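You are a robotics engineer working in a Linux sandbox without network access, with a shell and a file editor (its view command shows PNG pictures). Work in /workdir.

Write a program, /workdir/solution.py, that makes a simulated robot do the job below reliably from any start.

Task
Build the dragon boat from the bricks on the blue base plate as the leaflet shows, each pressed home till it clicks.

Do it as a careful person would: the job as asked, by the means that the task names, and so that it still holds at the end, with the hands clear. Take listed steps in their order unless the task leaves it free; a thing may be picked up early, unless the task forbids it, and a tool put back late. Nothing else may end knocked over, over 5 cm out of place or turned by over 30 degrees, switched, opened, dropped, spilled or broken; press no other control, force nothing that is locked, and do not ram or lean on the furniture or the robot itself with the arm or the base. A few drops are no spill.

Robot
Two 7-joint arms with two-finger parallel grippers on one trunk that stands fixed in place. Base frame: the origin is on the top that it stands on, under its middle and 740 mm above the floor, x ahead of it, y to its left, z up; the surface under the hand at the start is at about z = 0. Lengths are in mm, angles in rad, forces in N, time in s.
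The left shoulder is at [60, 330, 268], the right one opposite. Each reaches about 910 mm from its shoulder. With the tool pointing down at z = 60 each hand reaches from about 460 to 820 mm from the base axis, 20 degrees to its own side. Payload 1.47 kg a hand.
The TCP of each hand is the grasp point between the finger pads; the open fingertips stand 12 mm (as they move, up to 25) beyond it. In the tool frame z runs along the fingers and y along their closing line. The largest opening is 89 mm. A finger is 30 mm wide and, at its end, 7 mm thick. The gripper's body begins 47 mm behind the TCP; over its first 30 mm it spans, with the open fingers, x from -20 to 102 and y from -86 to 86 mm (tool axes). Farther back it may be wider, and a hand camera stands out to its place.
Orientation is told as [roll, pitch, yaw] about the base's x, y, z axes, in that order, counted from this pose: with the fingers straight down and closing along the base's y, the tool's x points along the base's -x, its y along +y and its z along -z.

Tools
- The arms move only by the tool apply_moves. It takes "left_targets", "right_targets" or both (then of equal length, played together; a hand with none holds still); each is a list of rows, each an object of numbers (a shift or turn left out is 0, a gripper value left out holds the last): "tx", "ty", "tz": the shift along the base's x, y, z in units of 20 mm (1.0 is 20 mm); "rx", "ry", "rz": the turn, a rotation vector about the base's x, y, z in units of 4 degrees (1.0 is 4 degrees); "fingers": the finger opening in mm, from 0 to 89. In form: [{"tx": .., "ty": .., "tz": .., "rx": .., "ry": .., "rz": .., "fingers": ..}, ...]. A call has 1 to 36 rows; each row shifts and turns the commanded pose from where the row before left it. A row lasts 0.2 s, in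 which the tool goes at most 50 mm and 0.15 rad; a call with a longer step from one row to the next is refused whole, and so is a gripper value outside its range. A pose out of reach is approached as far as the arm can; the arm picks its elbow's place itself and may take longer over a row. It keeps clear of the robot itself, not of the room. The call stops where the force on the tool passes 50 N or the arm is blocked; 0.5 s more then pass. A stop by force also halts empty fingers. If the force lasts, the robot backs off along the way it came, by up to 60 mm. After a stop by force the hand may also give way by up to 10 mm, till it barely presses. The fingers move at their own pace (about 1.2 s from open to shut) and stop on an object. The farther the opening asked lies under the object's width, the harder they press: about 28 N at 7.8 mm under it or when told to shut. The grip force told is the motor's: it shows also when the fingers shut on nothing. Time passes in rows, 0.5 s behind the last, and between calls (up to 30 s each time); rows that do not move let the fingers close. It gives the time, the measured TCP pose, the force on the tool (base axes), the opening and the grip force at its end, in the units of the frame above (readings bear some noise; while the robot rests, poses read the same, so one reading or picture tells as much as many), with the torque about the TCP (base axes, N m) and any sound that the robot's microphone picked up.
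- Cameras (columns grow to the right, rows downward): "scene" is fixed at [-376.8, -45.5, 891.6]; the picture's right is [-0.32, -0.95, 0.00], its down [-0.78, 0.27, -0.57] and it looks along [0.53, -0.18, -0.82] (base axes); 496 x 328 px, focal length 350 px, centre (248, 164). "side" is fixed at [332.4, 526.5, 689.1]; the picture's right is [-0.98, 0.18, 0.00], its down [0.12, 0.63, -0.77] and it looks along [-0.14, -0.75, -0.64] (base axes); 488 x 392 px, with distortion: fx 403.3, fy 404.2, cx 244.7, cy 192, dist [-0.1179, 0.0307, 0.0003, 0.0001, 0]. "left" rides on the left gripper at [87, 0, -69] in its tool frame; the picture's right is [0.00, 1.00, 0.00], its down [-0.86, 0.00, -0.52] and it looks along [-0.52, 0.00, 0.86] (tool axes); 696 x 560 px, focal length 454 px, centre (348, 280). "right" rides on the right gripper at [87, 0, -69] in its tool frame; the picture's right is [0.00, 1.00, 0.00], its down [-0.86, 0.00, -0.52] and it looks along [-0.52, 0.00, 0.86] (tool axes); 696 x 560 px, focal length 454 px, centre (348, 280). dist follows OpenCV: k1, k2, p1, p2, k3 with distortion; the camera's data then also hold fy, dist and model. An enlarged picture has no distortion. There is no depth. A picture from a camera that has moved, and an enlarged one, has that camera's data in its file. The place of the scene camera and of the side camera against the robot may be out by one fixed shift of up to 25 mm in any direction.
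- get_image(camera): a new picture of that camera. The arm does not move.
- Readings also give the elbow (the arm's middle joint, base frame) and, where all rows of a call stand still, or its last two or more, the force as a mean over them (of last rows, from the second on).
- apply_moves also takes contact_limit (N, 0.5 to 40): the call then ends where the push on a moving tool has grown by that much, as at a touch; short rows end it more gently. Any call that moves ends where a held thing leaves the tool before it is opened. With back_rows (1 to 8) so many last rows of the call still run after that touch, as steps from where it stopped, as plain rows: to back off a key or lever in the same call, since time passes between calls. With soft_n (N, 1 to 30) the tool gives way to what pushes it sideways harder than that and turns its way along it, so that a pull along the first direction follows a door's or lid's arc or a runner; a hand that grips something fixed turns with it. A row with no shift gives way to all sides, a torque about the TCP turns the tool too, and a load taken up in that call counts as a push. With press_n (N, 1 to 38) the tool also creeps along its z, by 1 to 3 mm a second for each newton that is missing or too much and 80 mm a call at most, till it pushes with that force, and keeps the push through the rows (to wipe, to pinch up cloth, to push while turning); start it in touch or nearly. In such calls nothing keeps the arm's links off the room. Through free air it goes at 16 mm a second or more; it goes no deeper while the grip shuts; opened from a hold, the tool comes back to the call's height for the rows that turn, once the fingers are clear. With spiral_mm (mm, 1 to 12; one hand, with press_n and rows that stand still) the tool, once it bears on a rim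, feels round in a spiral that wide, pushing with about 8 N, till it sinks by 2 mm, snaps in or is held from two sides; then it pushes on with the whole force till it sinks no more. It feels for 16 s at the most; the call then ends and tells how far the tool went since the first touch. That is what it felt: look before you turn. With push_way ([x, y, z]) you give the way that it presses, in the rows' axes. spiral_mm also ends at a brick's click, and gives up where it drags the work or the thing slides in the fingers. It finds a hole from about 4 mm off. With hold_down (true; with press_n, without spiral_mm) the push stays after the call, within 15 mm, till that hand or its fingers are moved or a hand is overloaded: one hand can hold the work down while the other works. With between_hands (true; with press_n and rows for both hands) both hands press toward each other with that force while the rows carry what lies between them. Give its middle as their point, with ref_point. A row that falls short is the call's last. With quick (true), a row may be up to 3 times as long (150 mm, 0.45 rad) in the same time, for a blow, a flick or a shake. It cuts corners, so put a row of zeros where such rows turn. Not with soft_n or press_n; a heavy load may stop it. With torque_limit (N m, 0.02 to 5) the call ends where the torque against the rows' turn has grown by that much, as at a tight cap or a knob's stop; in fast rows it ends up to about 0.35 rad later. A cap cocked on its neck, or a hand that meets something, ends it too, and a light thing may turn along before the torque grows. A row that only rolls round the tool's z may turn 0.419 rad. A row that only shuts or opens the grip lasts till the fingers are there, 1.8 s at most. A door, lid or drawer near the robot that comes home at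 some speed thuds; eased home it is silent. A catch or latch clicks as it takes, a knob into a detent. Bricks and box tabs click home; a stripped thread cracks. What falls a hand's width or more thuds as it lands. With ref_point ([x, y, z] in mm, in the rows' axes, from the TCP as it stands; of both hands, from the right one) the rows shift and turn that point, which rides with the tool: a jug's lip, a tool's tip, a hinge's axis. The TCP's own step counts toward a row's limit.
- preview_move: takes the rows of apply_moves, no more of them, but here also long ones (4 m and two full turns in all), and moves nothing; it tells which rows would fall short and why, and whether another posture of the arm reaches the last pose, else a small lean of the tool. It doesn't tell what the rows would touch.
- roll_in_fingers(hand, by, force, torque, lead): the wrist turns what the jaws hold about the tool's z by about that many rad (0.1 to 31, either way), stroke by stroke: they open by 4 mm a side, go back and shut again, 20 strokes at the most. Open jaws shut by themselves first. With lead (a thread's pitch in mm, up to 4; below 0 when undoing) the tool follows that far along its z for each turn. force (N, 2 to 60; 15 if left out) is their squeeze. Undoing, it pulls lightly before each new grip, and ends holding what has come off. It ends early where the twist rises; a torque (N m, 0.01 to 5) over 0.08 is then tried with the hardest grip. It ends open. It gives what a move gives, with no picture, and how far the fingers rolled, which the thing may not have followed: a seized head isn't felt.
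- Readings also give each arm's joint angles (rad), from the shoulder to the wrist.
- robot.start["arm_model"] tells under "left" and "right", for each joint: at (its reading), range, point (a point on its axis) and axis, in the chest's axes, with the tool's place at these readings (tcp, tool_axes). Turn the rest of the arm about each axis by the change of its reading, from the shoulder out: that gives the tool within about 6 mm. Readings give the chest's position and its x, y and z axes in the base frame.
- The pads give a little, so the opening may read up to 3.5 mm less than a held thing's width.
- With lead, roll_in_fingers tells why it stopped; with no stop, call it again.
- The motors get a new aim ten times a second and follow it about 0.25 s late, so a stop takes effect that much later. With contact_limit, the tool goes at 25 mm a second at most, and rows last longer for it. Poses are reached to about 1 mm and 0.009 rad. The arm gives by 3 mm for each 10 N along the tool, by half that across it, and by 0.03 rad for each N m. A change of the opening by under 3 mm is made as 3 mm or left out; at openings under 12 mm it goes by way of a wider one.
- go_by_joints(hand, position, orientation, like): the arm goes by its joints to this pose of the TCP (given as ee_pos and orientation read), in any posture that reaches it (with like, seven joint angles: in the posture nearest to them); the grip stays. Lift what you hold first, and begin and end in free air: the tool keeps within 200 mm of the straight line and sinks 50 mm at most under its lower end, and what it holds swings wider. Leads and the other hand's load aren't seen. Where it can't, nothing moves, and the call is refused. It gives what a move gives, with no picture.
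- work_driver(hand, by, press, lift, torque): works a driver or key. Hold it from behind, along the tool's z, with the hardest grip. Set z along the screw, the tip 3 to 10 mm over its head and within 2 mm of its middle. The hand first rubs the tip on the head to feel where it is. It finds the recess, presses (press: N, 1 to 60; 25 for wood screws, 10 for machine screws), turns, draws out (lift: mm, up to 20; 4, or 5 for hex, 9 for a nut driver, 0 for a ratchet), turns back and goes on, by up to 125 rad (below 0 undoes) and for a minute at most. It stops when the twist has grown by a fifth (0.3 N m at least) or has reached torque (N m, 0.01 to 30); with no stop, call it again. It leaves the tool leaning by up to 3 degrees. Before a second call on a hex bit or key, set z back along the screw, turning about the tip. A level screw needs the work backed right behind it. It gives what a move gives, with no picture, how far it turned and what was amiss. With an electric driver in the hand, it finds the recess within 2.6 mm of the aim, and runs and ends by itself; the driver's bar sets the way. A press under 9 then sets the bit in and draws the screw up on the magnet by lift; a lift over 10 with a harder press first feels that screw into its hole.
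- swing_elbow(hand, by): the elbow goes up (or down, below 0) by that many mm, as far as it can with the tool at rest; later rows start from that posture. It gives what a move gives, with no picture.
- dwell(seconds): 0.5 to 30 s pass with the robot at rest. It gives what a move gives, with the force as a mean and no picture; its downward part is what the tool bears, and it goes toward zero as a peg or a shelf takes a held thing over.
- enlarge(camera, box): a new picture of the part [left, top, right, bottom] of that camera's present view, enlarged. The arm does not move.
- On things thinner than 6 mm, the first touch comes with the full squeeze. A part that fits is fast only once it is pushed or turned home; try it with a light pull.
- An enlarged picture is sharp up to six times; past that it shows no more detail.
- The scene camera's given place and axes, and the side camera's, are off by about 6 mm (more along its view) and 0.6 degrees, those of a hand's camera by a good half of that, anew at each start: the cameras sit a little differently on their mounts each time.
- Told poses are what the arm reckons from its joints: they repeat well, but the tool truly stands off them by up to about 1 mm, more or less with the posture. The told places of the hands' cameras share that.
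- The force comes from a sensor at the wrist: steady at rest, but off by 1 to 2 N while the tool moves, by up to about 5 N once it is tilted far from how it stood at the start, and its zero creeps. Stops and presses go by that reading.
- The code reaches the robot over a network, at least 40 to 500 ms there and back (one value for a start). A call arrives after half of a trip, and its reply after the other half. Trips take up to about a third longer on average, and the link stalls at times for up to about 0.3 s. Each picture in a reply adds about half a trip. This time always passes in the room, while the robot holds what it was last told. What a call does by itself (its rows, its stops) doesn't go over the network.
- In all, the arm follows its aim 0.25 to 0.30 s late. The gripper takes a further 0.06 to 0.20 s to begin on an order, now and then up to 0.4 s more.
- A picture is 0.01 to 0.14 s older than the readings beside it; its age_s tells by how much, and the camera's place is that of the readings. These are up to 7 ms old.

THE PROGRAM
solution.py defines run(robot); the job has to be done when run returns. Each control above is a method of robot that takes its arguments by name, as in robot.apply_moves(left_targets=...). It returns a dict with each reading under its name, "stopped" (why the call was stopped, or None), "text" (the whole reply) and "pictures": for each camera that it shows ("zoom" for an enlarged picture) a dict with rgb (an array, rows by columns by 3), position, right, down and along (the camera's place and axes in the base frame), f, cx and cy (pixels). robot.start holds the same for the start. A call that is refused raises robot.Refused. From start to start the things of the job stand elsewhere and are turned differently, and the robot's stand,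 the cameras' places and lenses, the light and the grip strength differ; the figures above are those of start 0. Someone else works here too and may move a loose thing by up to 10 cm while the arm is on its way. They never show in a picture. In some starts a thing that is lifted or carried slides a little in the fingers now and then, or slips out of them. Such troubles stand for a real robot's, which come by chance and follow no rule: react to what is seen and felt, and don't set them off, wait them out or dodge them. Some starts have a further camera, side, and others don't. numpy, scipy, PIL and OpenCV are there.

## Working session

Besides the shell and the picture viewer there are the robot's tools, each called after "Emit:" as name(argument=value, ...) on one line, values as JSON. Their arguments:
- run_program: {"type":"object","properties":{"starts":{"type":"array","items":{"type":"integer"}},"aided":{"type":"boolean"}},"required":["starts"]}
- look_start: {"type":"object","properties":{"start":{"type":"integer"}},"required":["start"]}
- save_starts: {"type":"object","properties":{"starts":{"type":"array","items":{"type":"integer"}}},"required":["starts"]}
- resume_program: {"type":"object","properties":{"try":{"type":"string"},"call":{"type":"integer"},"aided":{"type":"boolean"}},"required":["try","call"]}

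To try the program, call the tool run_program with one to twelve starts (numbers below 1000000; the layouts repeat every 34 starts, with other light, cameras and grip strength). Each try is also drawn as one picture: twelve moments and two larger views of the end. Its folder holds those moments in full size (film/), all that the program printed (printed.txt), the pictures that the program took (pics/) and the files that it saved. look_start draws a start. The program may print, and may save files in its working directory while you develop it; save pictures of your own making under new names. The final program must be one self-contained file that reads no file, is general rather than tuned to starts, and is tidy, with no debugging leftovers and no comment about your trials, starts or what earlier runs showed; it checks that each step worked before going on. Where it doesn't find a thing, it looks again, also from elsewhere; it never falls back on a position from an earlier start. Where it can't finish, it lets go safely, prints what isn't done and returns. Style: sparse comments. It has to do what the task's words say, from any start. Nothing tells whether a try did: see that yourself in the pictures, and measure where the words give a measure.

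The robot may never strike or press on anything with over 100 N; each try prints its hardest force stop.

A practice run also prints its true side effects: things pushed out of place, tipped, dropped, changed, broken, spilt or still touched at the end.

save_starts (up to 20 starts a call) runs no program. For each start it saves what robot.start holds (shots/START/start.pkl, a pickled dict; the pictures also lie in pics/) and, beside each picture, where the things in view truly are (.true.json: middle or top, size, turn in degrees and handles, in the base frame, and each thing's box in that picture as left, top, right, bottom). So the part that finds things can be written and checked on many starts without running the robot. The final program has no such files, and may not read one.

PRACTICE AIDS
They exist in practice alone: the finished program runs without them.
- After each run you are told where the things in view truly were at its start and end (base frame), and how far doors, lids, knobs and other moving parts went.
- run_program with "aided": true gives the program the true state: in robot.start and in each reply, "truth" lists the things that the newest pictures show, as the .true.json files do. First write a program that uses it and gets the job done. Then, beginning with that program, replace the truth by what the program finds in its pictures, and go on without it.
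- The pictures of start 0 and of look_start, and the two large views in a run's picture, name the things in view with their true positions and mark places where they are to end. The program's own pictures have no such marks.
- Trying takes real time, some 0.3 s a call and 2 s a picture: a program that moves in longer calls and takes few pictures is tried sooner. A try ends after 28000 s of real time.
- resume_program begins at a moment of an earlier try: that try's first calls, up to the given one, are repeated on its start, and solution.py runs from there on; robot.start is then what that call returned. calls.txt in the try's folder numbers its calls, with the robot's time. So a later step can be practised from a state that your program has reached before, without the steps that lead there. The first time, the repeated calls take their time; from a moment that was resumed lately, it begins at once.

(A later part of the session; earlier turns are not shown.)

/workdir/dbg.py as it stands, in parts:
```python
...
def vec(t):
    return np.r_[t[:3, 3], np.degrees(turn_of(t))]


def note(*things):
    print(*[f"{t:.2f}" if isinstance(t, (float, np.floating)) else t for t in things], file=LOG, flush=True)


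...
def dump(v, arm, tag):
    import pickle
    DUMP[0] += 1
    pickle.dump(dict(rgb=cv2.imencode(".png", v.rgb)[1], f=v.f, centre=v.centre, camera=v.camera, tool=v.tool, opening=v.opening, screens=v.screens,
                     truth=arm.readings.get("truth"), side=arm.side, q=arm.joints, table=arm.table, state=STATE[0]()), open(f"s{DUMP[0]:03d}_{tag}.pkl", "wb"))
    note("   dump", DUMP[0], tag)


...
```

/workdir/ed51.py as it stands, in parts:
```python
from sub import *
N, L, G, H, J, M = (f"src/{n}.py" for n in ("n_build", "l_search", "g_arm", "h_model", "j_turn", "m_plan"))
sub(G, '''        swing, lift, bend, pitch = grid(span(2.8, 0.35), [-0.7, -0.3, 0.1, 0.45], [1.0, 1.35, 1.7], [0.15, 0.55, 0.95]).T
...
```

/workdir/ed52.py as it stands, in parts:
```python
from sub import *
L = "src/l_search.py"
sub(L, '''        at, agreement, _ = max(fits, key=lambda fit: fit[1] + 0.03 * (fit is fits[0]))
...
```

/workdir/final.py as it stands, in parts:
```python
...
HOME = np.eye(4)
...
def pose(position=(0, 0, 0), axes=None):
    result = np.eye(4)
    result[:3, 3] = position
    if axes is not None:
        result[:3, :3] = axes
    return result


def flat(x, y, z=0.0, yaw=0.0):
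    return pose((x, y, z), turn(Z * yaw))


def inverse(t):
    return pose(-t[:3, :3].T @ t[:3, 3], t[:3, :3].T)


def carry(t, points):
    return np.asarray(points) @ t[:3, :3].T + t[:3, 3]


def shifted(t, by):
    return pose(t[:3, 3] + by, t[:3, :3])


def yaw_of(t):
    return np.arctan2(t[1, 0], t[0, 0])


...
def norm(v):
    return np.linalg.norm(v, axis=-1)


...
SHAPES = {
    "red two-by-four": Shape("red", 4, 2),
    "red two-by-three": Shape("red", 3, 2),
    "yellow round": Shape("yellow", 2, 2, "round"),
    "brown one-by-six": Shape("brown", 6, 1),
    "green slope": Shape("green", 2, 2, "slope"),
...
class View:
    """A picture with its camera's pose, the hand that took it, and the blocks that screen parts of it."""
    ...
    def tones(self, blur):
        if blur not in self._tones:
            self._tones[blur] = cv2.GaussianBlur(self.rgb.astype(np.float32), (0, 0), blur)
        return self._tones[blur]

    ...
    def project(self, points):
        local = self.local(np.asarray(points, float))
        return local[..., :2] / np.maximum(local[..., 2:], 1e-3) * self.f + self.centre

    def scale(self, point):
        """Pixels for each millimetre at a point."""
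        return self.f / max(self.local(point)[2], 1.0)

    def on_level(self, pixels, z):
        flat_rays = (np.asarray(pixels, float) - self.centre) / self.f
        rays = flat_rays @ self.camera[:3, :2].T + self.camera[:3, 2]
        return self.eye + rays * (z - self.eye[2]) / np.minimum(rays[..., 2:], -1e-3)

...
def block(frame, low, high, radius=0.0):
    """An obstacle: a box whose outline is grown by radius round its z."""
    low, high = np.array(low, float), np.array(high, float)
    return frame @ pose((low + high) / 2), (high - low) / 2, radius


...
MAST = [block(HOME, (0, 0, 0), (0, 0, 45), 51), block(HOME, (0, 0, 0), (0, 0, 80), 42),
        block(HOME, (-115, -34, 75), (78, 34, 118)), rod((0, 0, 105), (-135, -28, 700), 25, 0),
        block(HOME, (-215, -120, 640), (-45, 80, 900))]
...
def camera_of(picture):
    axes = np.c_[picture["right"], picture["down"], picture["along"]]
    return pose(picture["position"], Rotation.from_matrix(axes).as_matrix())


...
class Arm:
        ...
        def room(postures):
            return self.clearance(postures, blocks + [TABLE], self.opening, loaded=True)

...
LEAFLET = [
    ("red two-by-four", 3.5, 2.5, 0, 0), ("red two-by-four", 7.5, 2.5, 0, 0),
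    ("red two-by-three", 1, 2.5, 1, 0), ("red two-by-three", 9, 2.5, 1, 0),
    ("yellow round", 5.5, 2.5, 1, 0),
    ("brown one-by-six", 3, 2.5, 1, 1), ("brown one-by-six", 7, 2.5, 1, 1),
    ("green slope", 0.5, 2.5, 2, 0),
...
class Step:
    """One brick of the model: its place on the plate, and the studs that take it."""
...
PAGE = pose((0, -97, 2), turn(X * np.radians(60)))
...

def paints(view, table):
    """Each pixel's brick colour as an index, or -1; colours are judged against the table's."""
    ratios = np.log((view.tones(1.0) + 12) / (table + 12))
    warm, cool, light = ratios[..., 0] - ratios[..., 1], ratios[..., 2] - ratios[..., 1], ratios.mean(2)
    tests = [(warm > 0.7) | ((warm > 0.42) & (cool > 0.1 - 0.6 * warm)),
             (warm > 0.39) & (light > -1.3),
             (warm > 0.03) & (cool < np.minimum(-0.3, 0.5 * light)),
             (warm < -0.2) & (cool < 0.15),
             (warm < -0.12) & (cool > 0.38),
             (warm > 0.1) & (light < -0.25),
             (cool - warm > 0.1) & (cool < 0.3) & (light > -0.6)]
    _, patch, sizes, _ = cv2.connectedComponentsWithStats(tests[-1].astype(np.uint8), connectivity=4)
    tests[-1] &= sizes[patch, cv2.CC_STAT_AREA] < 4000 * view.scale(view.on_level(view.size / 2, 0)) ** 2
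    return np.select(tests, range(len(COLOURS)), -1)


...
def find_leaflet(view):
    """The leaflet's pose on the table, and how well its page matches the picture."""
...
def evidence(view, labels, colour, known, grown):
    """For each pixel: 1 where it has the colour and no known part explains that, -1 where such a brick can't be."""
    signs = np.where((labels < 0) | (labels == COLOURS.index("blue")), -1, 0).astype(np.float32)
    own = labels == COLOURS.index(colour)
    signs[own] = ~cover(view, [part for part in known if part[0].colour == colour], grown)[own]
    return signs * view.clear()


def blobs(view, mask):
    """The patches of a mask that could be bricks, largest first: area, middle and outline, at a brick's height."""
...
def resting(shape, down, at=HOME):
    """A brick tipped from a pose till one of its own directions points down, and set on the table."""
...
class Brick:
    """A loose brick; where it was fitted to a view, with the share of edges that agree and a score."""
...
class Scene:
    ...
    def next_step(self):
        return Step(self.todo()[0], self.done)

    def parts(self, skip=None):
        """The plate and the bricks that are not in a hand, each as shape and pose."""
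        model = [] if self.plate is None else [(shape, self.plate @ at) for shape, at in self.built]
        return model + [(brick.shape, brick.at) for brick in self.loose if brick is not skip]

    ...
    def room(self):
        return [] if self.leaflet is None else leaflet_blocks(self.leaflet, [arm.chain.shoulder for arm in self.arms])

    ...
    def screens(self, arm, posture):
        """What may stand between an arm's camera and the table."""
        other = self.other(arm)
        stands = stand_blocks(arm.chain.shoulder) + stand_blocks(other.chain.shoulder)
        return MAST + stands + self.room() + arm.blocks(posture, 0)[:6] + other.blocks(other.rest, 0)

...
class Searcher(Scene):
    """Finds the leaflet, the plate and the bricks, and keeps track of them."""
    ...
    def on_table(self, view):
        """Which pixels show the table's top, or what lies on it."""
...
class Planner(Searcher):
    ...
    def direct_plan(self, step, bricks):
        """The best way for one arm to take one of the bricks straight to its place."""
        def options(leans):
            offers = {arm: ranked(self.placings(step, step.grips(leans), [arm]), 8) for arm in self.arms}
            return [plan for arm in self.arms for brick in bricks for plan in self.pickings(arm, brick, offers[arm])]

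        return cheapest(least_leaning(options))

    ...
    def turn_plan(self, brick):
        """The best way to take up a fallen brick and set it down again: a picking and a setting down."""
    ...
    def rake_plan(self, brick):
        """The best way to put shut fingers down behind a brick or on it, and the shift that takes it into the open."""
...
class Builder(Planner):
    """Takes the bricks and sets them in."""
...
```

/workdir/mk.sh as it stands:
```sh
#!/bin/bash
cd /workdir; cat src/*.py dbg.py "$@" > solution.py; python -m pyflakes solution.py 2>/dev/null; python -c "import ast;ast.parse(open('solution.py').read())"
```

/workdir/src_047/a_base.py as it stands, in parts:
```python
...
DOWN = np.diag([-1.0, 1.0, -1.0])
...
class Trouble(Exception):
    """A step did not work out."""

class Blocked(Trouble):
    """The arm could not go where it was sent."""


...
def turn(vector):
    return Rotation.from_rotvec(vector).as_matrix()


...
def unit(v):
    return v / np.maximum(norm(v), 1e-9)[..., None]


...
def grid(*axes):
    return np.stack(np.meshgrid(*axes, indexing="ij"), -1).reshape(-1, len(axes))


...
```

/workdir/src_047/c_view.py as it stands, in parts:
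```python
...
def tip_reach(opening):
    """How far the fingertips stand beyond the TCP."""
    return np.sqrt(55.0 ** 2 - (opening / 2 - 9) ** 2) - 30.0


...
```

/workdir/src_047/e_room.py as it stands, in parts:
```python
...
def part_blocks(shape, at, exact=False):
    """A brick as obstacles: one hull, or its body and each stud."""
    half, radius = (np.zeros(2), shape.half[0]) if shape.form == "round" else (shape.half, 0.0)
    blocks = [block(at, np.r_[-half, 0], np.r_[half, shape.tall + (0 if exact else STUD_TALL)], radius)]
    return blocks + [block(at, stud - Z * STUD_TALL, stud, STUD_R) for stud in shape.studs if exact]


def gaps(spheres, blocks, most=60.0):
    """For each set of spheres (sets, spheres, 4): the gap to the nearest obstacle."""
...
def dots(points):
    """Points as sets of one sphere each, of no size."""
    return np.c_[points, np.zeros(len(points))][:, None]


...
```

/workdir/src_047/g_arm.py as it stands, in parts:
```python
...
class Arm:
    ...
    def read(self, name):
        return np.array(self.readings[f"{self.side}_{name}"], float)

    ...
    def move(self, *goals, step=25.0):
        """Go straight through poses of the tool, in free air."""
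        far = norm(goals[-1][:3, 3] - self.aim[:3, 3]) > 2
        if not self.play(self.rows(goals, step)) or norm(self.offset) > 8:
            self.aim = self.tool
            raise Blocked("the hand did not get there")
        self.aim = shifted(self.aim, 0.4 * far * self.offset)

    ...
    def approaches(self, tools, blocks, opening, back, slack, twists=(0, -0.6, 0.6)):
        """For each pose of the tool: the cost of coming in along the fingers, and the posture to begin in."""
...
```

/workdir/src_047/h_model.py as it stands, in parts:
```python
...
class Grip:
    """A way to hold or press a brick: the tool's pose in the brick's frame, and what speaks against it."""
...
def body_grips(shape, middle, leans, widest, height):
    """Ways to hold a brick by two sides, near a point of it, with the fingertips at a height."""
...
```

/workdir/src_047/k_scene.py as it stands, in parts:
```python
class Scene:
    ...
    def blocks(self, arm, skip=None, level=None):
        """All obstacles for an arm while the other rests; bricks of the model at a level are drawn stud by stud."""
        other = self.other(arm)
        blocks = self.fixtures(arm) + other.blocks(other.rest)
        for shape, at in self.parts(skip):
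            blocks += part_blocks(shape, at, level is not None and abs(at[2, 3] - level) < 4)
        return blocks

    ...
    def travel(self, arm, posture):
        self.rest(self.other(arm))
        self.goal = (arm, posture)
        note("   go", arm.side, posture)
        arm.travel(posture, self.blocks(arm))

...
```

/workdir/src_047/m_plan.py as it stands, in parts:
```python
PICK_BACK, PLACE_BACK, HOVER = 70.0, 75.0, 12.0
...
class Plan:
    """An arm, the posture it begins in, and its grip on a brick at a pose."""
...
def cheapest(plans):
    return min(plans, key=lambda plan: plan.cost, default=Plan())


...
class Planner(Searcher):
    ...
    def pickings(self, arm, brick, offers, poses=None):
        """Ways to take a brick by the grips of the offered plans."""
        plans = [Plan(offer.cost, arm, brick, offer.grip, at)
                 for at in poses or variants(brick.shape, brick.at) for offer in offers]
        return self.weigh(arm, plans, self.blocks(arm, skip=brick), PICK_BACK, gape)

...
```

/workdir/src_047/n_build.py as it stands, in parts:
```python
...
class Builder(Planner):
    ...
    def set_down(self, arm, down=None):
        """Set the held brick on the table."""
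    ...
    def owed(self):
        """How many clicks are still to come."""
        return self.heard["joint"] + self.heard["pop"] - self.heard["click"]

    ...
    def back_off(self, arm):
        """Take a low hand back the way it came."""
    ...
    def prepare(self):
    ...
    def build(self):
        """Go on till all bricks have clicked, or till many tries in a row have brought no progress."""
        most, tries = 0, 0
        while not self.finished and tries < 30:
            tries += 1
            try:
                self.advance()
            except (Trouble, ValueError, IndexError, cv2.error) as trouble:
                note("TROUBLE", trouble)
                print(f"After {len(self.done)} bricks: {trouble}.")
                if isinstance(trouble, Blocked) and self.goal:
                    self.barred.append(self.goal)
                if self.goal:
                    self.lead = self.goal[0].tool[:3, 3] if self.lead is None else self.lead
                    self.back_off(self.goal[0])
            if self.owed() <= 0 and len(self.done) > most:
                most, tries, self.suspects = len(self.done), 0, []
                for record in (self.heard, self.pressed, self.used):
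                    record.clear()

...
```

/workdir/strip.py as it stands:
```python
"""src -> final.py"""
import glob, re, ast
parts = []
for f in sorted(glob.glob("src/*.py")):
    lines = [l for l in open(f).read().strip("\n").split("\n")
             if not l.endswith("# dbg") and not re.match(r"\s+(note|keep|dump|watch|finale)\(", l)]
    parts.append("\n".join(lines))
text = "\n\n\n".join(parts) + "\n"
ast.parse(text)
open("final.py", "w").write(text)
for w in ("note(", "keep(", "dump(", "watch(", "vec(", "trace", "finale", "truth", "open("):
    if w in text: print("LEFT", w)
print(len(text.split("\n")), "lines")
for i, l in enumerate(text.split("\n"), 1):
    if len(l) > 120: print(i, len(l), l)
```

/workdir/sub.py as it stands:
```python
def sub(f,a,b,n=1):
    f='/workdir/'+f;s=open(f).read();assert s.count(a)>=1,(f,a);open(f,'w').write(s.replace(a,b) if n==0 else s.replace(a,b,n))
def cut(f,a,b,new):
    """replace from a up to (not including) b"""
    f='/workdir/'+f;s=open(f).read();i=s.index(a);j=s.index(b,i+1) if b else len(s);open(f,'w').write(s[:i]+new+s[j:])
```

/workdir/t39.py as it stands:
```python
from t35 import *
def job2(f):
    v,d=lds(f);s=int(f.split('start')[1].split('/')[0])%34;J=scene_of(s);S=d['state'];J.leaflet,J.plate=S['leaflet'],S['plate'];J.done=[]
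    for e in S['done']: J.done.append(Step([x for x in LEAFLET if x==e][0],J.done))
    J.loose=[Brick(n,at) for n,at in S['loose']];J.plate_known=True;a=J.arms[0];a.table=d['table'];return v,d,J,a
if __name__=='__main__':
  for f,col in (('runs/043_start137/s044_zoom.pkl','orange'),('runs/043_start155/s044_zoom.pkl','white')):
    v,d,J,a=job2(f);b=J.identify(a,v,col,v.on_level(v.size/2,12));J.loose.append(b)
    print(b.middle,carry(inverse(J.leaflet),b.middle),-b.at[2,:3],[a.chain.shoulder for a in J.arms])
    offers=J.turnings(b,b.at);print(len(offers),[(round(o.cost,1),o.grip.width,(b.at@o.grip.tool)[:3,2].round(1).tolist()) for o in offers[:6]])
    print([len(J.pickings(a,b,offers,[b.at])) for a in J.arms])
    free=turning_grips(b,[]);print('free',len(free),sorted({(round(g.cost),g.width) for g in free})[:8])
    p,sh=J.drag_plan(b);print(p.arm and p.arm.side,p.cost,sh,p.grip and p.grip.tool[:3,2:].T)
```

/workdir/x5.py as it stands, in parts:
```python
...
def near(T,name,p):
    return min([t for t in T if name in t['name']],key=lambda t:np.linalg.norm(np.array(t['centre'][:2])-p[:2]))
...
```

View /workdir/runs/048_start215/film.png

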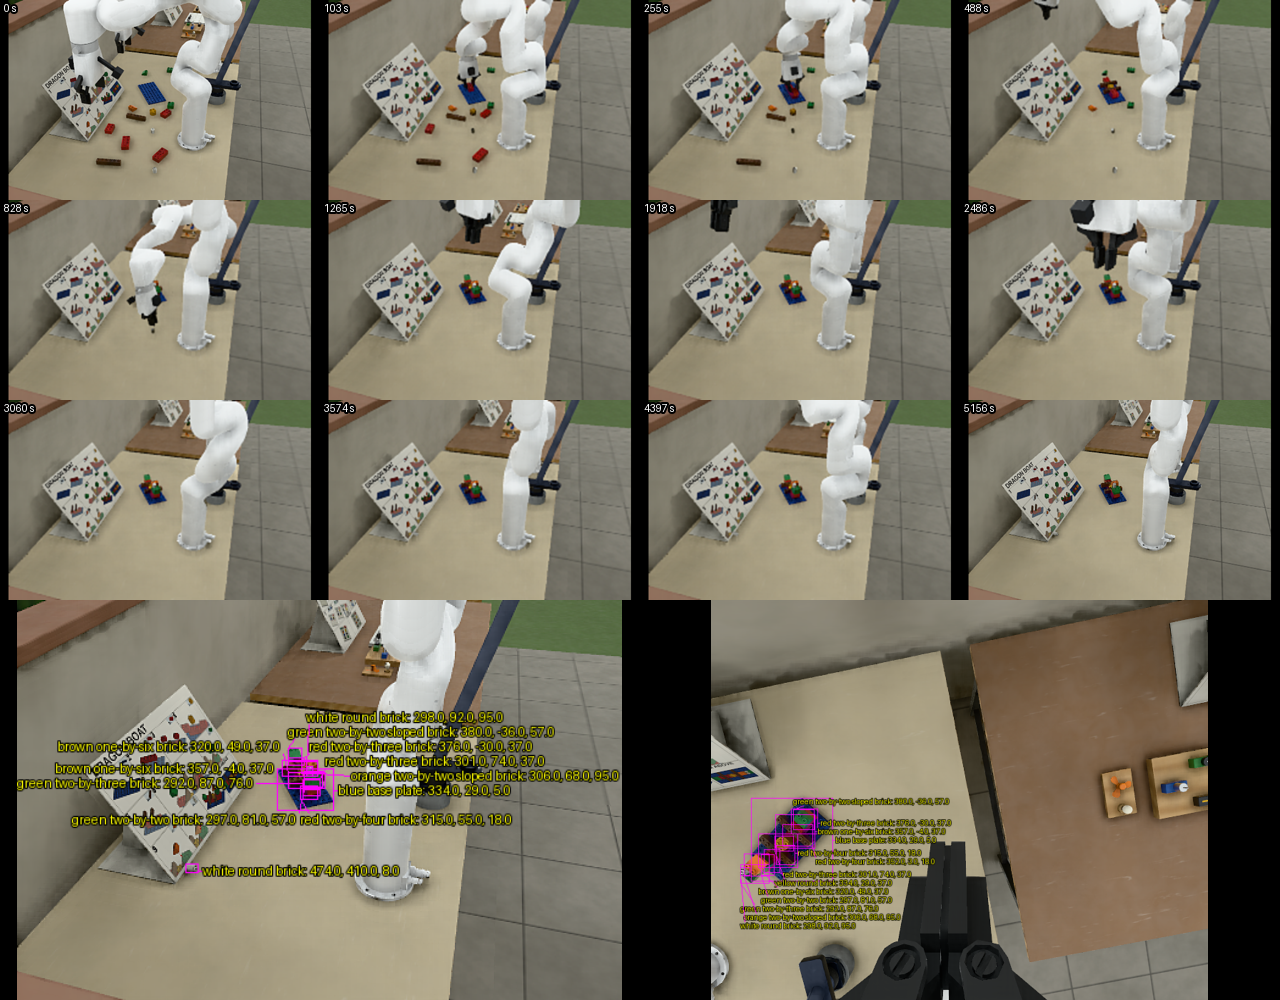

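View /workdir/o.png

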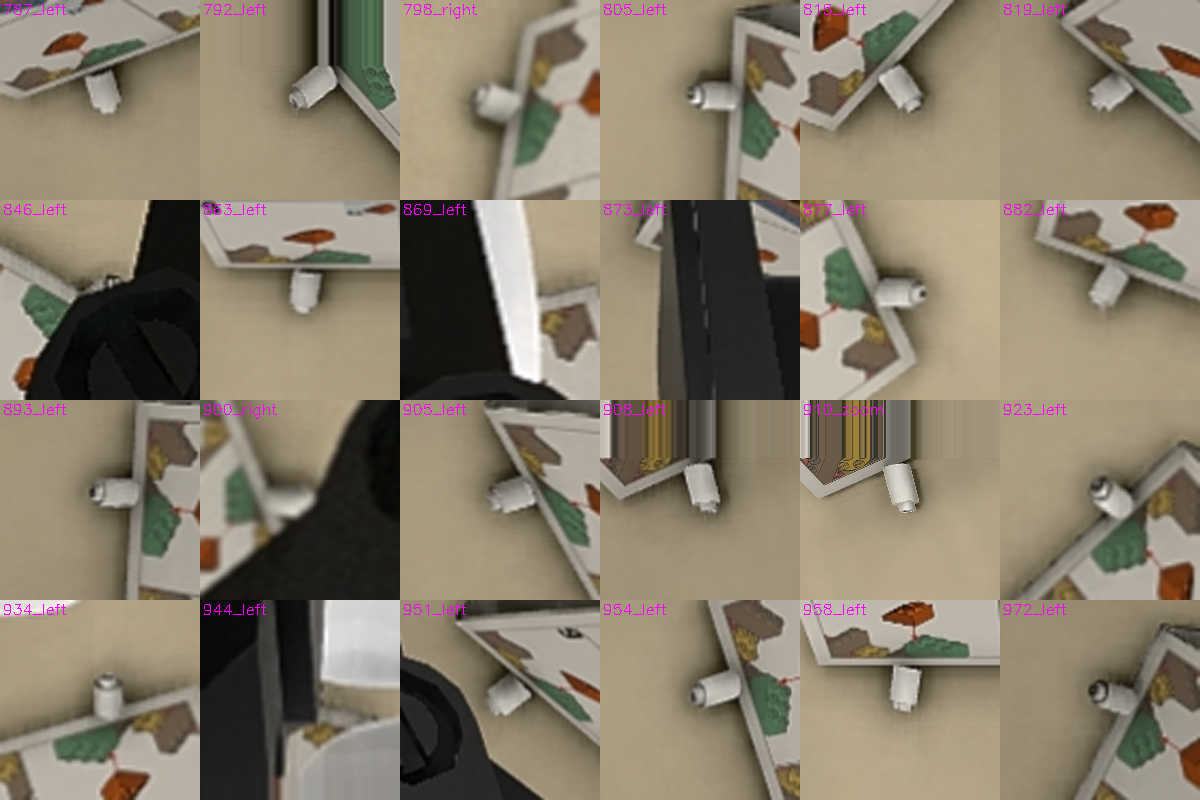

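```bash
cd /workdir && cat > t49.py <<'EOF'
import glob, json, os, sys, numpy as np, cv2
from final import *
def load(f):
    j = json.load(open(f[:-4] + ".json")); j["rgb"] = cv2.imread(f)[..., ::-1].copy()
    return View(j, camera_of(j), pose((0, 0, 5000)), 89)
p = np.array([474, 410, 8.])
for n in ("805_left", "863_left", "893_left", "958_left", "954_left"):
    v = load(f"runs/048_start215/pics/{n}.png")
    table = v.rgb[tuple(v.project(p - X * 60).astype(int)[::-1])].astype(float)
    r = np.log((v.tones(1.0) + 12) / (table + 12)); warm, cool, light = r[..., 0] - r[..., 1], r[..., 2] - r[..., 1], r.mean(2)
    w = (cool - warm > 0.1) & (cool < 0.3) & (light > -0.6)
    _, patch, sizes, _ = cv2.connectedComponentsWithStats(w.astype(np.uint8), connectivity=4)
    px = tuple(v.project(p).astype(int)[::-1])
    print(n, "white", w[px], "patch mm2", round(sizes[patch[px], 4] / v.scale(p) ** 2), "label", paints(v, table)[px])
T = {198:(512,13,-44),199:(543,71,-84),200:(638,82,-132),201:(514,-5,-48),202:(584,0,-137),203:(501,204,-83),218:(546,57,-89),222:(519,24,-45),223:(596,-4,-135),224:(571,-29,-45),204:(448,83,-47),205:(571,144,-89),
206:(511,-8,-50),207:(558,-260,-89),208:(546,35,-93),209:(547,125,-92),210:(537,-17,-89),212:(586,-58,-90),213:(555,71,-84),214:(513,289,-87),215:(584,250,-90),216:(590,-24,-135),217:(568,13,-95)}
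import pickle
out = {}
for s, t in T.items():
    d = glob.glob(f"runs/04[78]_start{s}")[0]
    fs = [f for f in sorted(glob.glob(d + "/pics/0[0-3]*_left.png") + glob.glob(d + "/pics/0[0-3]*_right.png"))][4:]
    found = [(*find_leaflet(load(f)), f) for f in fs[:2]]
    best = max(found, key=lambda e: e[1]); k = 2
    while best[1] < 0.8 and k < len(fs):
        best = (*find_leaflet(load(fs[k])), fs[k]); k += 1
    e = inverse(flat(t[0], t[1], 0, np.radians(t[2]))) @ best[0]
    out[s] = (best[0], best[2], t)
    print(s, os.path.basename(best[2]), round(best[1], 2), e[:2, 3].round(1), round(np.degrees(yaw_of(e)), 1), flush=True)
pickle.dump(out, open("leaf.pkl", "wb"))
EOF
time python t49.py
```

```text
805_left white True patch mm2 39392 label -1
863_left white True patch mm2 105360 label -1
893_left white True patch mm2 45089 label -1
958_left white True patch mm2 31469 label -1
954_left white True patch mm2 20776 label -1
198 015_right.png 0.94 [-2.2 -6.3] 0.4
199 020_left.png 0.87 [1.7 6.9] -0.3
200 019_left.png 0.94 [ 1.2 -4.3] 0.2
201 016_right.png 0.94 [5.9 8.1] -0.2
202 020_left.png 0.94 [1.3 4.3] 0.6
203 020_left.png 0.86 [6.1 0.3] -0.1
218 020_left.png 0.88 [11.1  5.8] 0.1
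222 016_right.png 0.94 [-3.5 -0.7] 0.3
223 020_left.png 0.93 [11.3  5.7] 0.3
224 019_right.png 0.94 [ 1.4 -2.8] 0.8
204 020_right.png 0.86 [10.7 -1.7] 0.5
205 020_left.png 0.91 [-1.9  3. ] 0.7
206 016_right.png 0.94 [8.6 7.1] 0.1
207 020_right.png 0.9 [-4.   2.1] 0.1
208 023_left.png 0.9 [2.8 4.2] 0.7
209 019_left.png 0.9 [8.8 7.3] -0.3
210 016_right.png 0.87 [1. 1.] -1.0
212 018_right.png 0.89 [-4.  6.] 0.0
213 018_left.png 0.88 [ 6.9 -1.7] -0.3
214 019_left.png 0.89 [3.2 2.8] -0.1
215 018_left.png 0.92 [6. 6.] 0.0
216 021_left.png 0.89 [4.2 1.4] 0.3
217 017_right.png 0.81 [ 5.2 -1.6] -0.7
real	1m36.861s
user	1m23.597s
sys	0m10.672s
```

```bash
cd /workdir && cat > t50.py <<'EOF'
import glob, pickle, numpy as np
from final import *
n = 0
for d in sorted(glob.glob("runs/0[2-4]*_start*")):
    fs = sorted(glob.glob(d + "/s0*_out.pkl"))
    if not fs: continue
    s = pickle.load(open(fs[0], "rb"))
    if not s.get("state") or s["state"]["leaflet"] is None: continue
    tr = None
    for f in fs[:4]:
        t = pickle.load(open(f, "rb"))["truth"]
        if t:
            if not n: print(str(t)[:400])
            n += 1
            items = t if isinstance(t, list) else t.get("things", [])
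            tr = tr or next((x for x in items if "leaflet" in str(x.get("name", ""))), None)
    if tr: 
        key = next(k for k in tr if "turn" in k)
        e = inverse(flat(*tr["middle"][:2], 0, np.radians(tr[key]))) @ s["state"]["leaflet"]
        print(d, e[:2, 3].round(1), round(np.degrees(yaw_of(e)), 1))
print(len(glob.glob("runs/*/s*_out.pkl")), "lookouts dumped")
EOF
python t50.py; ls shots | tr '\n' ' '
```

```text
[{'name': 'blue base plate', 'centre': [161.0, 21.0, 5.0], 'size': [192.0, 96.0, 11.0], 'yaw': -172.0, 'tilt': 0, 'foot_top_z': [0.0, 11.0]}, {'name': 'red two-by-four brick', 'centre': [-4.0, 202.0, 12.0], 'size': [64.0, 32.0, 23.0], 'yaw': 4.0, 'tilt': 0, 'foot_top_z': [0.0, 23.0]}, {'name': 'red two-by-four brick', 'centre': [156.0, 270.0, 12.0], 'size': [64.0, 32.0, 23.0], 'yaw': 123.0, 'tilt'
645 lookouts dumped
0 1 10 11 12 13 14 15 16 17 18 19 2 20 21 22 23 24 26 27 28 29 3 30 31 32 33 34 35 36 37 38 39 4 5 6 7 8 9 
```

```bash
cd /workdir && python - <<'EOF'
import glob, pickle, json, re, numpy as np
from final import *
L = {}
for d in glob.glob("shots/*"):
    for f in glob.glob(d + "/**/*.true.json", recursive=True):
        t = json.load(open(f)); t = t if isinstance(t, list) else t.get("things", t)
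        for x in t:
            if "leaflet" in x["name"]: L[int(d.split("/")[1])] = x
print(sorted(L)); print(L[1])
for d in sorted(glob.glob("runs/0[2-4]*_start*")):
    fs = sorted(glob.glob(d + "/s0*_out.pkl"))
    if not fs: continue
    s = pickle.load(open(fs[0], "rb"))
    if not s.get("state") or s["state"]["leaflet"] is None: continue
    n = int(d.split("start")[1])
    tr = next((x for f in fs[:4] for x in (pickle.load(open(f, "rb"))["truth"] or []) if "leaflet" in x["name"]), L.get(n))
    if tr:
        e = inverse(flat(*tr["centre"][:2], 0, np.radians(tr["yaw"]))) @ s["state"]["leaflet"]
        print(d[5:], e[:2, 3].round(1), round(np.degrees(yaw_of(e)), 1), end=" | ")
EOF
```

```text
[0, 1, 2, 3, 4, 5, 6, 7, 8, 9, 10, 11, 12, 13, 14, 15, 16, 17, 18, 19, 20, 21, 22, 23, 24, 26, 27, 28, 29, 30, 31, 32, 33, 34, 35, 36, 37, 38, 39]
{'name': 'leaflet', 'centre': [571.0, 144.0, 133.0], 'size': [420.0, 193.0, 265.0], 'yaw': -89.0, 'tilt': 0, 'foot_top_z': [0.0, 265.0], 'box': [0, 248, 460, 560]}
040_start15 [-0.9  1.1] 0.0 | 040_start7 [1.6 2.8] 0.1 | 041_start2 [-2.4  3.3] 0.1 | 041_start9 [9.1 0.1] 0.3 | 
```

```bash
cd /workdir && cat e15.py | head -60; cat t41.py | head -50
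```

```text
_cm=Builder.check_model;_tk=Builder.take;RND=[None];DROPPED=set()
def _drop(J,arm,p):
    if RND[0] is None: RND[0]=np.random.default_rng(int(abs(J.plate[0,3]*10)))
    if arm.load is not None and len(J.done) not in DROPPED and RND[0].random()<p:
        DROPPED.add(len(J.done));note('INJECT',arm.load.name,arm.tool[:3,3]);w=arm.width;arm.width=0;arm.grip(w+7);arm.call('dwell',seconds=1);arm.width=w;arm.grip(0)
def check_model(J,arm):
    _drop(J,arm,.3);return _cm(J,arm)
def take(J,plan):
    _tk(J,plan);_drop(J,plan.arm,.25)
Builder.check_model=check_model;Builder.take=take
from t39 import *
for f,col in (('runs/044_start184/s029_zoom.pkl','green'),('runs/044_start184/s035_zoom.pkl','green'),('runs/043_start137/s044_zoom.pkl','orange'),('runs/043_start155/s044_zoom.pkl','white')):
    v,d,J,a=job2(f);b=J.identify(a,v,col,v.on_level(v.size/2,12));J.loose.append(b)
    P=inverse(J.plate);o=carry(P@b.at,b.shape.outline)
    print(f,'mid',carry(P,b.middle),'box',o.min(0),o.max(0))
    for k in range(4):
        t0=time.time();p,sh=J.rake_plan(b)
        tip=p.grip.tool@pose(Z*tip_reach(0))
        print('  ',p.arm and p.arm.side,round(p.cost,1),'way',(P[:3,:3]@sh).round(),'tip',carry(P,tip[:3,3]).round(1),'x',(P@tip)[:3,0].round(2),'%.0fs'%(time.time()-t0))
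```

```bash
cd /workdir && cat > ed53.py <<'EOF'
from sub import *
I, H, K = (f"src/{n}.py" for n in ("i_find", "h_model", "k_scene"))
sub(I, '''def paints(view, table):''', '''def small_patches(mask, scale):
    """A mask without its large patches, save what juts out from them, such as a brick that touches one."""
    _, patch, sizes, _ = cv2.connectedComponentsWithStats(mask.astype(np.uint8), connectivity=4)
    large = mask & (sizes[patch, cv2.CC_STAT_AREA] > 4000 * scale ** 2)
    whole = large.astype(np.uint8)
    cv2.fillPoly(whole, cv2.findContours(whole, cv2.RETR_EXTERNAL, cv2.CHAIN_APPROX_SIMPLE)[0], 1)
    outside_core = (cv2.distanceTransform(whole, cv2.DIST_L2, 5) < 20 * scale).astype(np.uint8)
    return mask & (~large | (cv2.distanceTransform(outside_core, cv2.DIST_L2, 5) > 21 * scale))


def paints(view, table):''')
cut(I, '''    _, patch, sizes, _ = cv2.connectedComponentsWithStats(tests''', '''    return np.select''', '''    tests[-1] = small_patches(tests[-1], view.scale(view.on_level(view.size / 2, 0)))
''')
sub(K, '''        return MAST + stands + self.room() + arm.blocks''', '''        page = [] if self.leaflet is None else [block(self.leaflet @ PAGE, (-214, 5, -8), (214, 312, 0))]
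        return MAST + stands + page + self.room()[1:] + arm.blocks''')
EOF
python ed53.py && python strip.py && cp final.py newv.py && cat > t51.py <<'EOF'
import glob, pickle, sys, numpy as np, cv2, types
import sol_047 as O, newv as N
def blobs_of(M, s, screens):
    pic = dict(rgb=cv2.imdecode(s["rgb"], 1), f=s["f"], cx=s["centre"][0] + .5, cy=s["centre"][1] + .5)
    v = M.View(pic, s["camera"], s["tool"], s["opening"]); v.screens = screens
    J = types.SimpleNamespace(leaflet=s["state"]["leaflet"]); table = M.Searcher.on_table(J, v)
    lab = M.paints(v, s["table"])
    return v, {c: [b for b in M.blobs(v, table & (M.evidence(v, lab, c, [], 7) > 0)) if b[0] < (900 if c == "white" else 7000)] for c in ("white", "green", "yellow", "orange", "red", "brown")}
from collections import Counter
tiles, cnt, n = [], Counter(), 0
for f in sorted(glob.glob("runs/04[3-5]*/s*_out.pkl"))[::2]:
    s = pickle.load(open(f, "rb"))
    if s["table"] is None: continue
    n += 1
    page = s["state"]["leaflet"] @ N.PAGE
    new = [N.block(page, (-214, 5, -8), (214, 312, 0)) if np.allclose(b[1], [214, 158, 8.5]) else b for b in s["screens"]]
    _, a = blobs_of(O, s, s["screens"]); v, b = blobs_of(N, s, new)
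    for c in a:
        cnt[c, "old"] += len(a[c]); cnt[c, "new"] += len(b[c])
        for bl in b[c]:
            if all(N.norm(bl[1] - o[1]) > 12 for o in a[c]):
                r = int(45 * v.scale(bl[1])); t = cv2.resize(cv2.getRectSubPix(v.rgb, (2 * r, 2 * r), tuple(map(float, v.project(bl[1])))), (120, 120))
                cv2.putText(t, f"{f[14:17]} {c[0]} {bl[0]:.0f}", (2, 12), 0, 0.4, (255, 0, 255), 1); tiles.append(t)
print(n, sorted(cnt.items()), len(tiles))
tiles = tiles[::len(tiles) // 60 + 1]; tiles += [0 * tiles[0]] * (60 - len(tiles))
cv2.imwrite("o.png", np.vstack([np.hstack(tiles[i:i + 10]) for i in range(0, 60, 10)])[..., ::-1])
EOF
time python t51.py
```

```text
LEFT vec(
2407 lines
276 [(('brown', 'new'), 1164), (('brown', 'old'), 1153), (('green', 'new'), 543), (('green', 'old'), 541), (('orange', 'new'), 345), (('orange', 'old'), 347), (('red', 'new'), 791), (('red', 'old'), 787), (('white', 'new'), 1008), (('white', 'old'), 822), (('yellow', 'new'), 297), (('yellow', 'old'), 298)] 204
real	1m31.399s
user	2m39.055s
sys	0m2.488s
```

View /workdir/o.png

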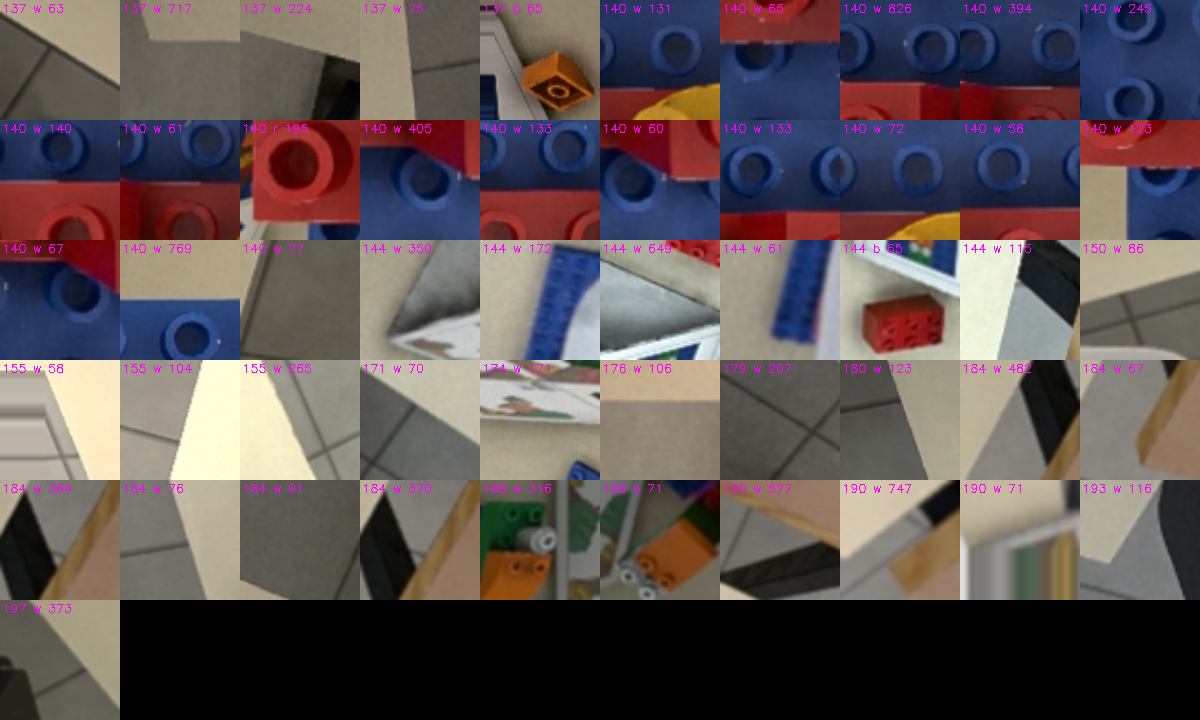

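```bash
cd /workdir && cat > t52.py <<'EOF'
import glob, json, os, sys, pickle, types, time, numpy as np, cv2
from final import *
def load(f):
    j = json.load(open(f[:-4] + ".json")); j["rgb"] = cv2.imread(f)[..., ::-1].copy()
    return View(j, camera_of(j), pose((0, 0, 5000)), 89)
start = pickle.load(open("shots/11/start.pkl", "rb"))
J = Builder(types.SimpleNamespace(start=start))
J.leaflet = flat(584, 250, 0, -np.pi / 2)
J.plate, J.plate_known = flat(334, 29, 0, np.radians(126)), True
for e in LEAFLET[:12]: J.done.append(Step(e, J.done))
arm, p = J.arms[0], np.array([474, 410, 8.])
if "see" in sys.argv:
  for n in "787 792 805 815 819 863 877 882 893 905 923 934 951 954 958 972".split():
    v = load(f"runs/048_start215/pics/{n}_left.png"); v.screens = J.screens(arm, arm.rest)
    table = J.on_table(v); arm.table = np.median(v.rgb[table], axis=0)
    bl = blobs(v, table & (evidence(v, paints(v, arm.table), "white", J.parts(), 7) > 0))
    print(n, [(k, round(b[0]), (b[1] - p).round()[:2]) for k, b in enumerate(bl) if norm(b[1] - p) < 30])
shape = SHAPES["white round"]
for tag, yaw, v in (("base in", 0, -110), ("stud in", np.pi, -112), ("along", np.pi / 2, -106), ("slant", 0.8, -111), ("up", None, -106)):
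  for dv in (0, 3):
    rest = resting(shape, X) if yaw is not None else HOME
    axis = np.arctan2(rest[1, 2], rest[0, 2])
    at = flat(0, 0, 0, (yaw or 0) - axis - np.pi / 2) @ rest
    at = J.leaflet @ shifted(at, np.r_[-160, v + dv, 0] - carry(at, shape.middle) * [1, 1, 0])
    b = Brick("white round", at); J.loose = [b]; t0 = time.time()
    take = J.turn_plan(b)[0] if yaw is not None else J.direct_plan(J.next_step(), [b])
    out = f"{tag} {dv}: take {take.cost:.1f}"
    if take.arm is None:
        out += " rake " + str([round(J.rake_plan(b)[0].cost, 1) for _ in range(2)])
    print(out, f"{time.time() - t0:.0f}s", flush=True)
EOF
time python t52.py see
```

```text
787 [(0, 293, array([ 1., -7.]))]
792 [(1, 181, array([ 2., -1.]))]
805 [(0, 159, array([1., 3.]))]
815 [(0, 286, array([-2., -7.]))]
819 [(0, 238, array([ 3., -2.]))]
863 [(0, 234, array([ 2., -4.]))]
877 [(0, 258, array([-8., -4.]))]
882 [(0, 177, array([ 2., -3.]))]
893 [(1, 146, array([2., 4.]))]
905 [(0, 211, array([ 2., -1.]))]
923 [(0, 132, array([-2.,  9.]))]
934 []
951 [(1, 281, array([ 2., -1.]))]
954 [(2, 167, array([2., 1.]))]
958 [(0, 237, array([ 1., -4.]))]
972 [(0, 95, array([0., 5.]))]
base in 0: take inf rake [np.float64(13.5), np.float64(11.6)] 14s
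base in 3: take inf rake [np.float64(14.6), np.float64(14.4)] 14s
stud in 0: take 36.6 4s
stud in 3: take inf rake [np.float64(14.2), np.float64(14.9)] 17s
along 0: take inf rake [np.float64(18.9), np.float64(18.3)] 16s
along 3: take inf rake [inf, inf] 17s
slant 0: take inf rake [np.float64(15.2), np.float64(14.8)] 17s
slant 3: take inf rake [np.float64(16.4), np.float64(17.8)] 14s
up 0: take inf rake [np.float64(17.5), np.float64(17.1)] 11s
up 3: take inf rake [np.float64(16.7), inf] 10s
numpy/_core/fromnumeric.py:3860: RuntimeWarning: Mean of empty slice.
  return _methods._mean(a, axis=axis, dtype=dtype,
numpy/_core/_methods.py:136: RuntimeWarning: invalid value encountered in divide
  ret = um.true_divide(

real	2m18.906s
user	2m8.854s
sys	0m9.174s
```

```bash
cd /workdir && cat > e16.py <<'EOF'

LEAFLET[:] = [("white round", 1, 0, 0, 0), ("white round", 10, 5, 0, 0)] + LEAFLET[:11]
_adv = Builder.advance; INJ = [0]
def true_of(J, name, near):
    for cam in ("scene", "left", "right"):
        items = [x for x in J.arms[0].robot.get_image(camera=cam)["truth"] if name in x["name"] and (near is None or norm(np.array(x["centre"][:2]) - near[:2]) < 110)]
        if items: return min(items, key=lambda x: 0 if near is None else norm(np.array(x["centre"][:2]) - near[:2]))
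def inject(J, brick, side):
    rnd = np.random.default_rng(int(abs(J.plate[0, 3] * 10)) + side + 1)
    t = true_of(J, "leaflet", None); leaf = flat(*t["centre"][:2], 0, np.radians(t["yaw"]))
    note("leaflet error", vec(inverse(leaf) @ J.leaflet))
    offers = [Plan(g.cost, grip=g) for g in body_grips(brick.shape, 0 * Z, (0.4,), 66, 6.0)]
    take = cheapest(p for arm in J.arms for p in J.pickings(arm, brick, offers))
    J.take(take); arm = take.arm
    grip = Grip(inverse(arm.held), arm.width); line = grip.tool[:3, 1]
    plans = []
    for sign in (1, -1):
        d = turn(line * sign * 1.1) @ -Z
        spots = [p for p in carry(leaf, grid(side * np.arange(30, 190, 30.), [-150], [0])) if gaps(dots(p[None] + Z * 10), [e for part in J.parts() for e in part_blocks(*part)], 99)[0] > 45]
        if spots:
            for p in J.pickings(arm, brick, [Plan(0.0, grip=grip)], [flat(*s[:2], HOVER, y) @ resting(brick.shape, d) for s in spots for y in np.arange(12) * np.pi / 6]):
                p.cost += rnd.uniform(0, 8); p.d = d; plans.append(p)
    down = cheapest(plans)
    if down.arm is None:
        note("NO SPOT"); return J.set_down(arm)
    brick.tipping = (down.d, unit(down.d * [1, 1, 0]))
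    J.set_down(arm, down); lying = J.loose.pop()
    t = true_of(J, "white", lying.middle); c = carry(inverse(leaf), np.array(t["centre"], float)); note("laid", t, c)
    tools = np.array([leaf @ pose((c[0], c[1] - 32, 4), turn(X * 0.2) @ turn(Z * h) @ DOWN) @ pose(-Z * tip_reach(0)) for h in (0, np.pi)])
    costs, postures = arm.approaches(tools, J.blocks(arm), 0, 70, 0)
    if np.isfinite(costs.min()):
        tool = tools[costs.argmin()]; J.travel(arm, postures[costs.argmin()]); arm.grip(0)
        arm.move(tool @ pose(-Z * 70), tool)
        for goal in np.r_[np.arange(c[1] - 22, -132, 8), np.arange(-131, -119, 1.2)]:
            arm.move(shifted(tool, leaf[:3, 1] * (goal - c[1] + 32)), step=1)
            f = arm.read("ft_force") @ leaf[:3, 1]
            if goal < -131.5: f0 = f
            elif f < f0 - 0.8: break
        arm.move(shifted(arm.aim, -leaf[:3, 1] * 8), arm.aim @ pose(-Z * 70), step=8)
    J.rest(arm)
    t = true_of(J, "white", carry(leaf, [c[0], -110, 0]))
    note("INJECT", t, t and carry(inverse(leaf), np.array(t["centre"], float)))
def advance(J):
    if not INJ[0]:
        J.prepare(); INJ[0] = 1
        for side, brick in zip((1, -1), [b for b in J.loose if b.name == "white round"]):
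            try: inject(J, brick, side)
            except Trouble as e: note("INJECT FAILED", e); J.back_off(J.goal[0])
        J.lead = J.plate[:3, 3]; note("=== RECOVER", J.arms[0].readings["time_s"])
    if len(J.done) >= 2 and J.owed() <= 0:
        J.finished = True; return
    _adv(J)
Builder.advance = advance
def finale(J): note("END", len(J.done))
EOF
cat > ed54.py <<'EOF'
from sub import *
A, L, N = (f"src/{n}.py" for n in ("a_base", "l_search", "n_build"))
sub(A, '''class Blocked(Trouble):''', '''class Unseen(Trouble):
    """A whole search did not bring a thing to light."""


class Blocked(Trouble):''')
for w in ("leaflet", "plate", "brick"):
    sub(L, f'raise Trouble("the {w} is not to be seen")', f'raise Unseen("the {w} is not to be seen")')
sub(N, '''                if isinstance(trouble, Blocked) and self.goal:
''', '''                tries += 3 * isinstance(trouble, Unseen)
                if isinstance(trouble, Blocked) and self.goal:
''')
EOF
python ed54.py && ./mk.sh e16.py; cat lg2.sh
```

```text
#!/bin/bash
# only the unusual lines
grep -e TROUBLE   -e BLOCKED -e GONE -e pop -e thud -e SEAT -e RELAY -e TURN -e 'STARTED at [1-9]' -e failed -e 'descent stopped' -e sticks -e END -e moved -e INJECT -e GAUGE -e OVER -e ADOPT -e LOOSE -e DRAG -e standing "$@" | tr -s ' ' | cut -c1-${W:-150}
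```

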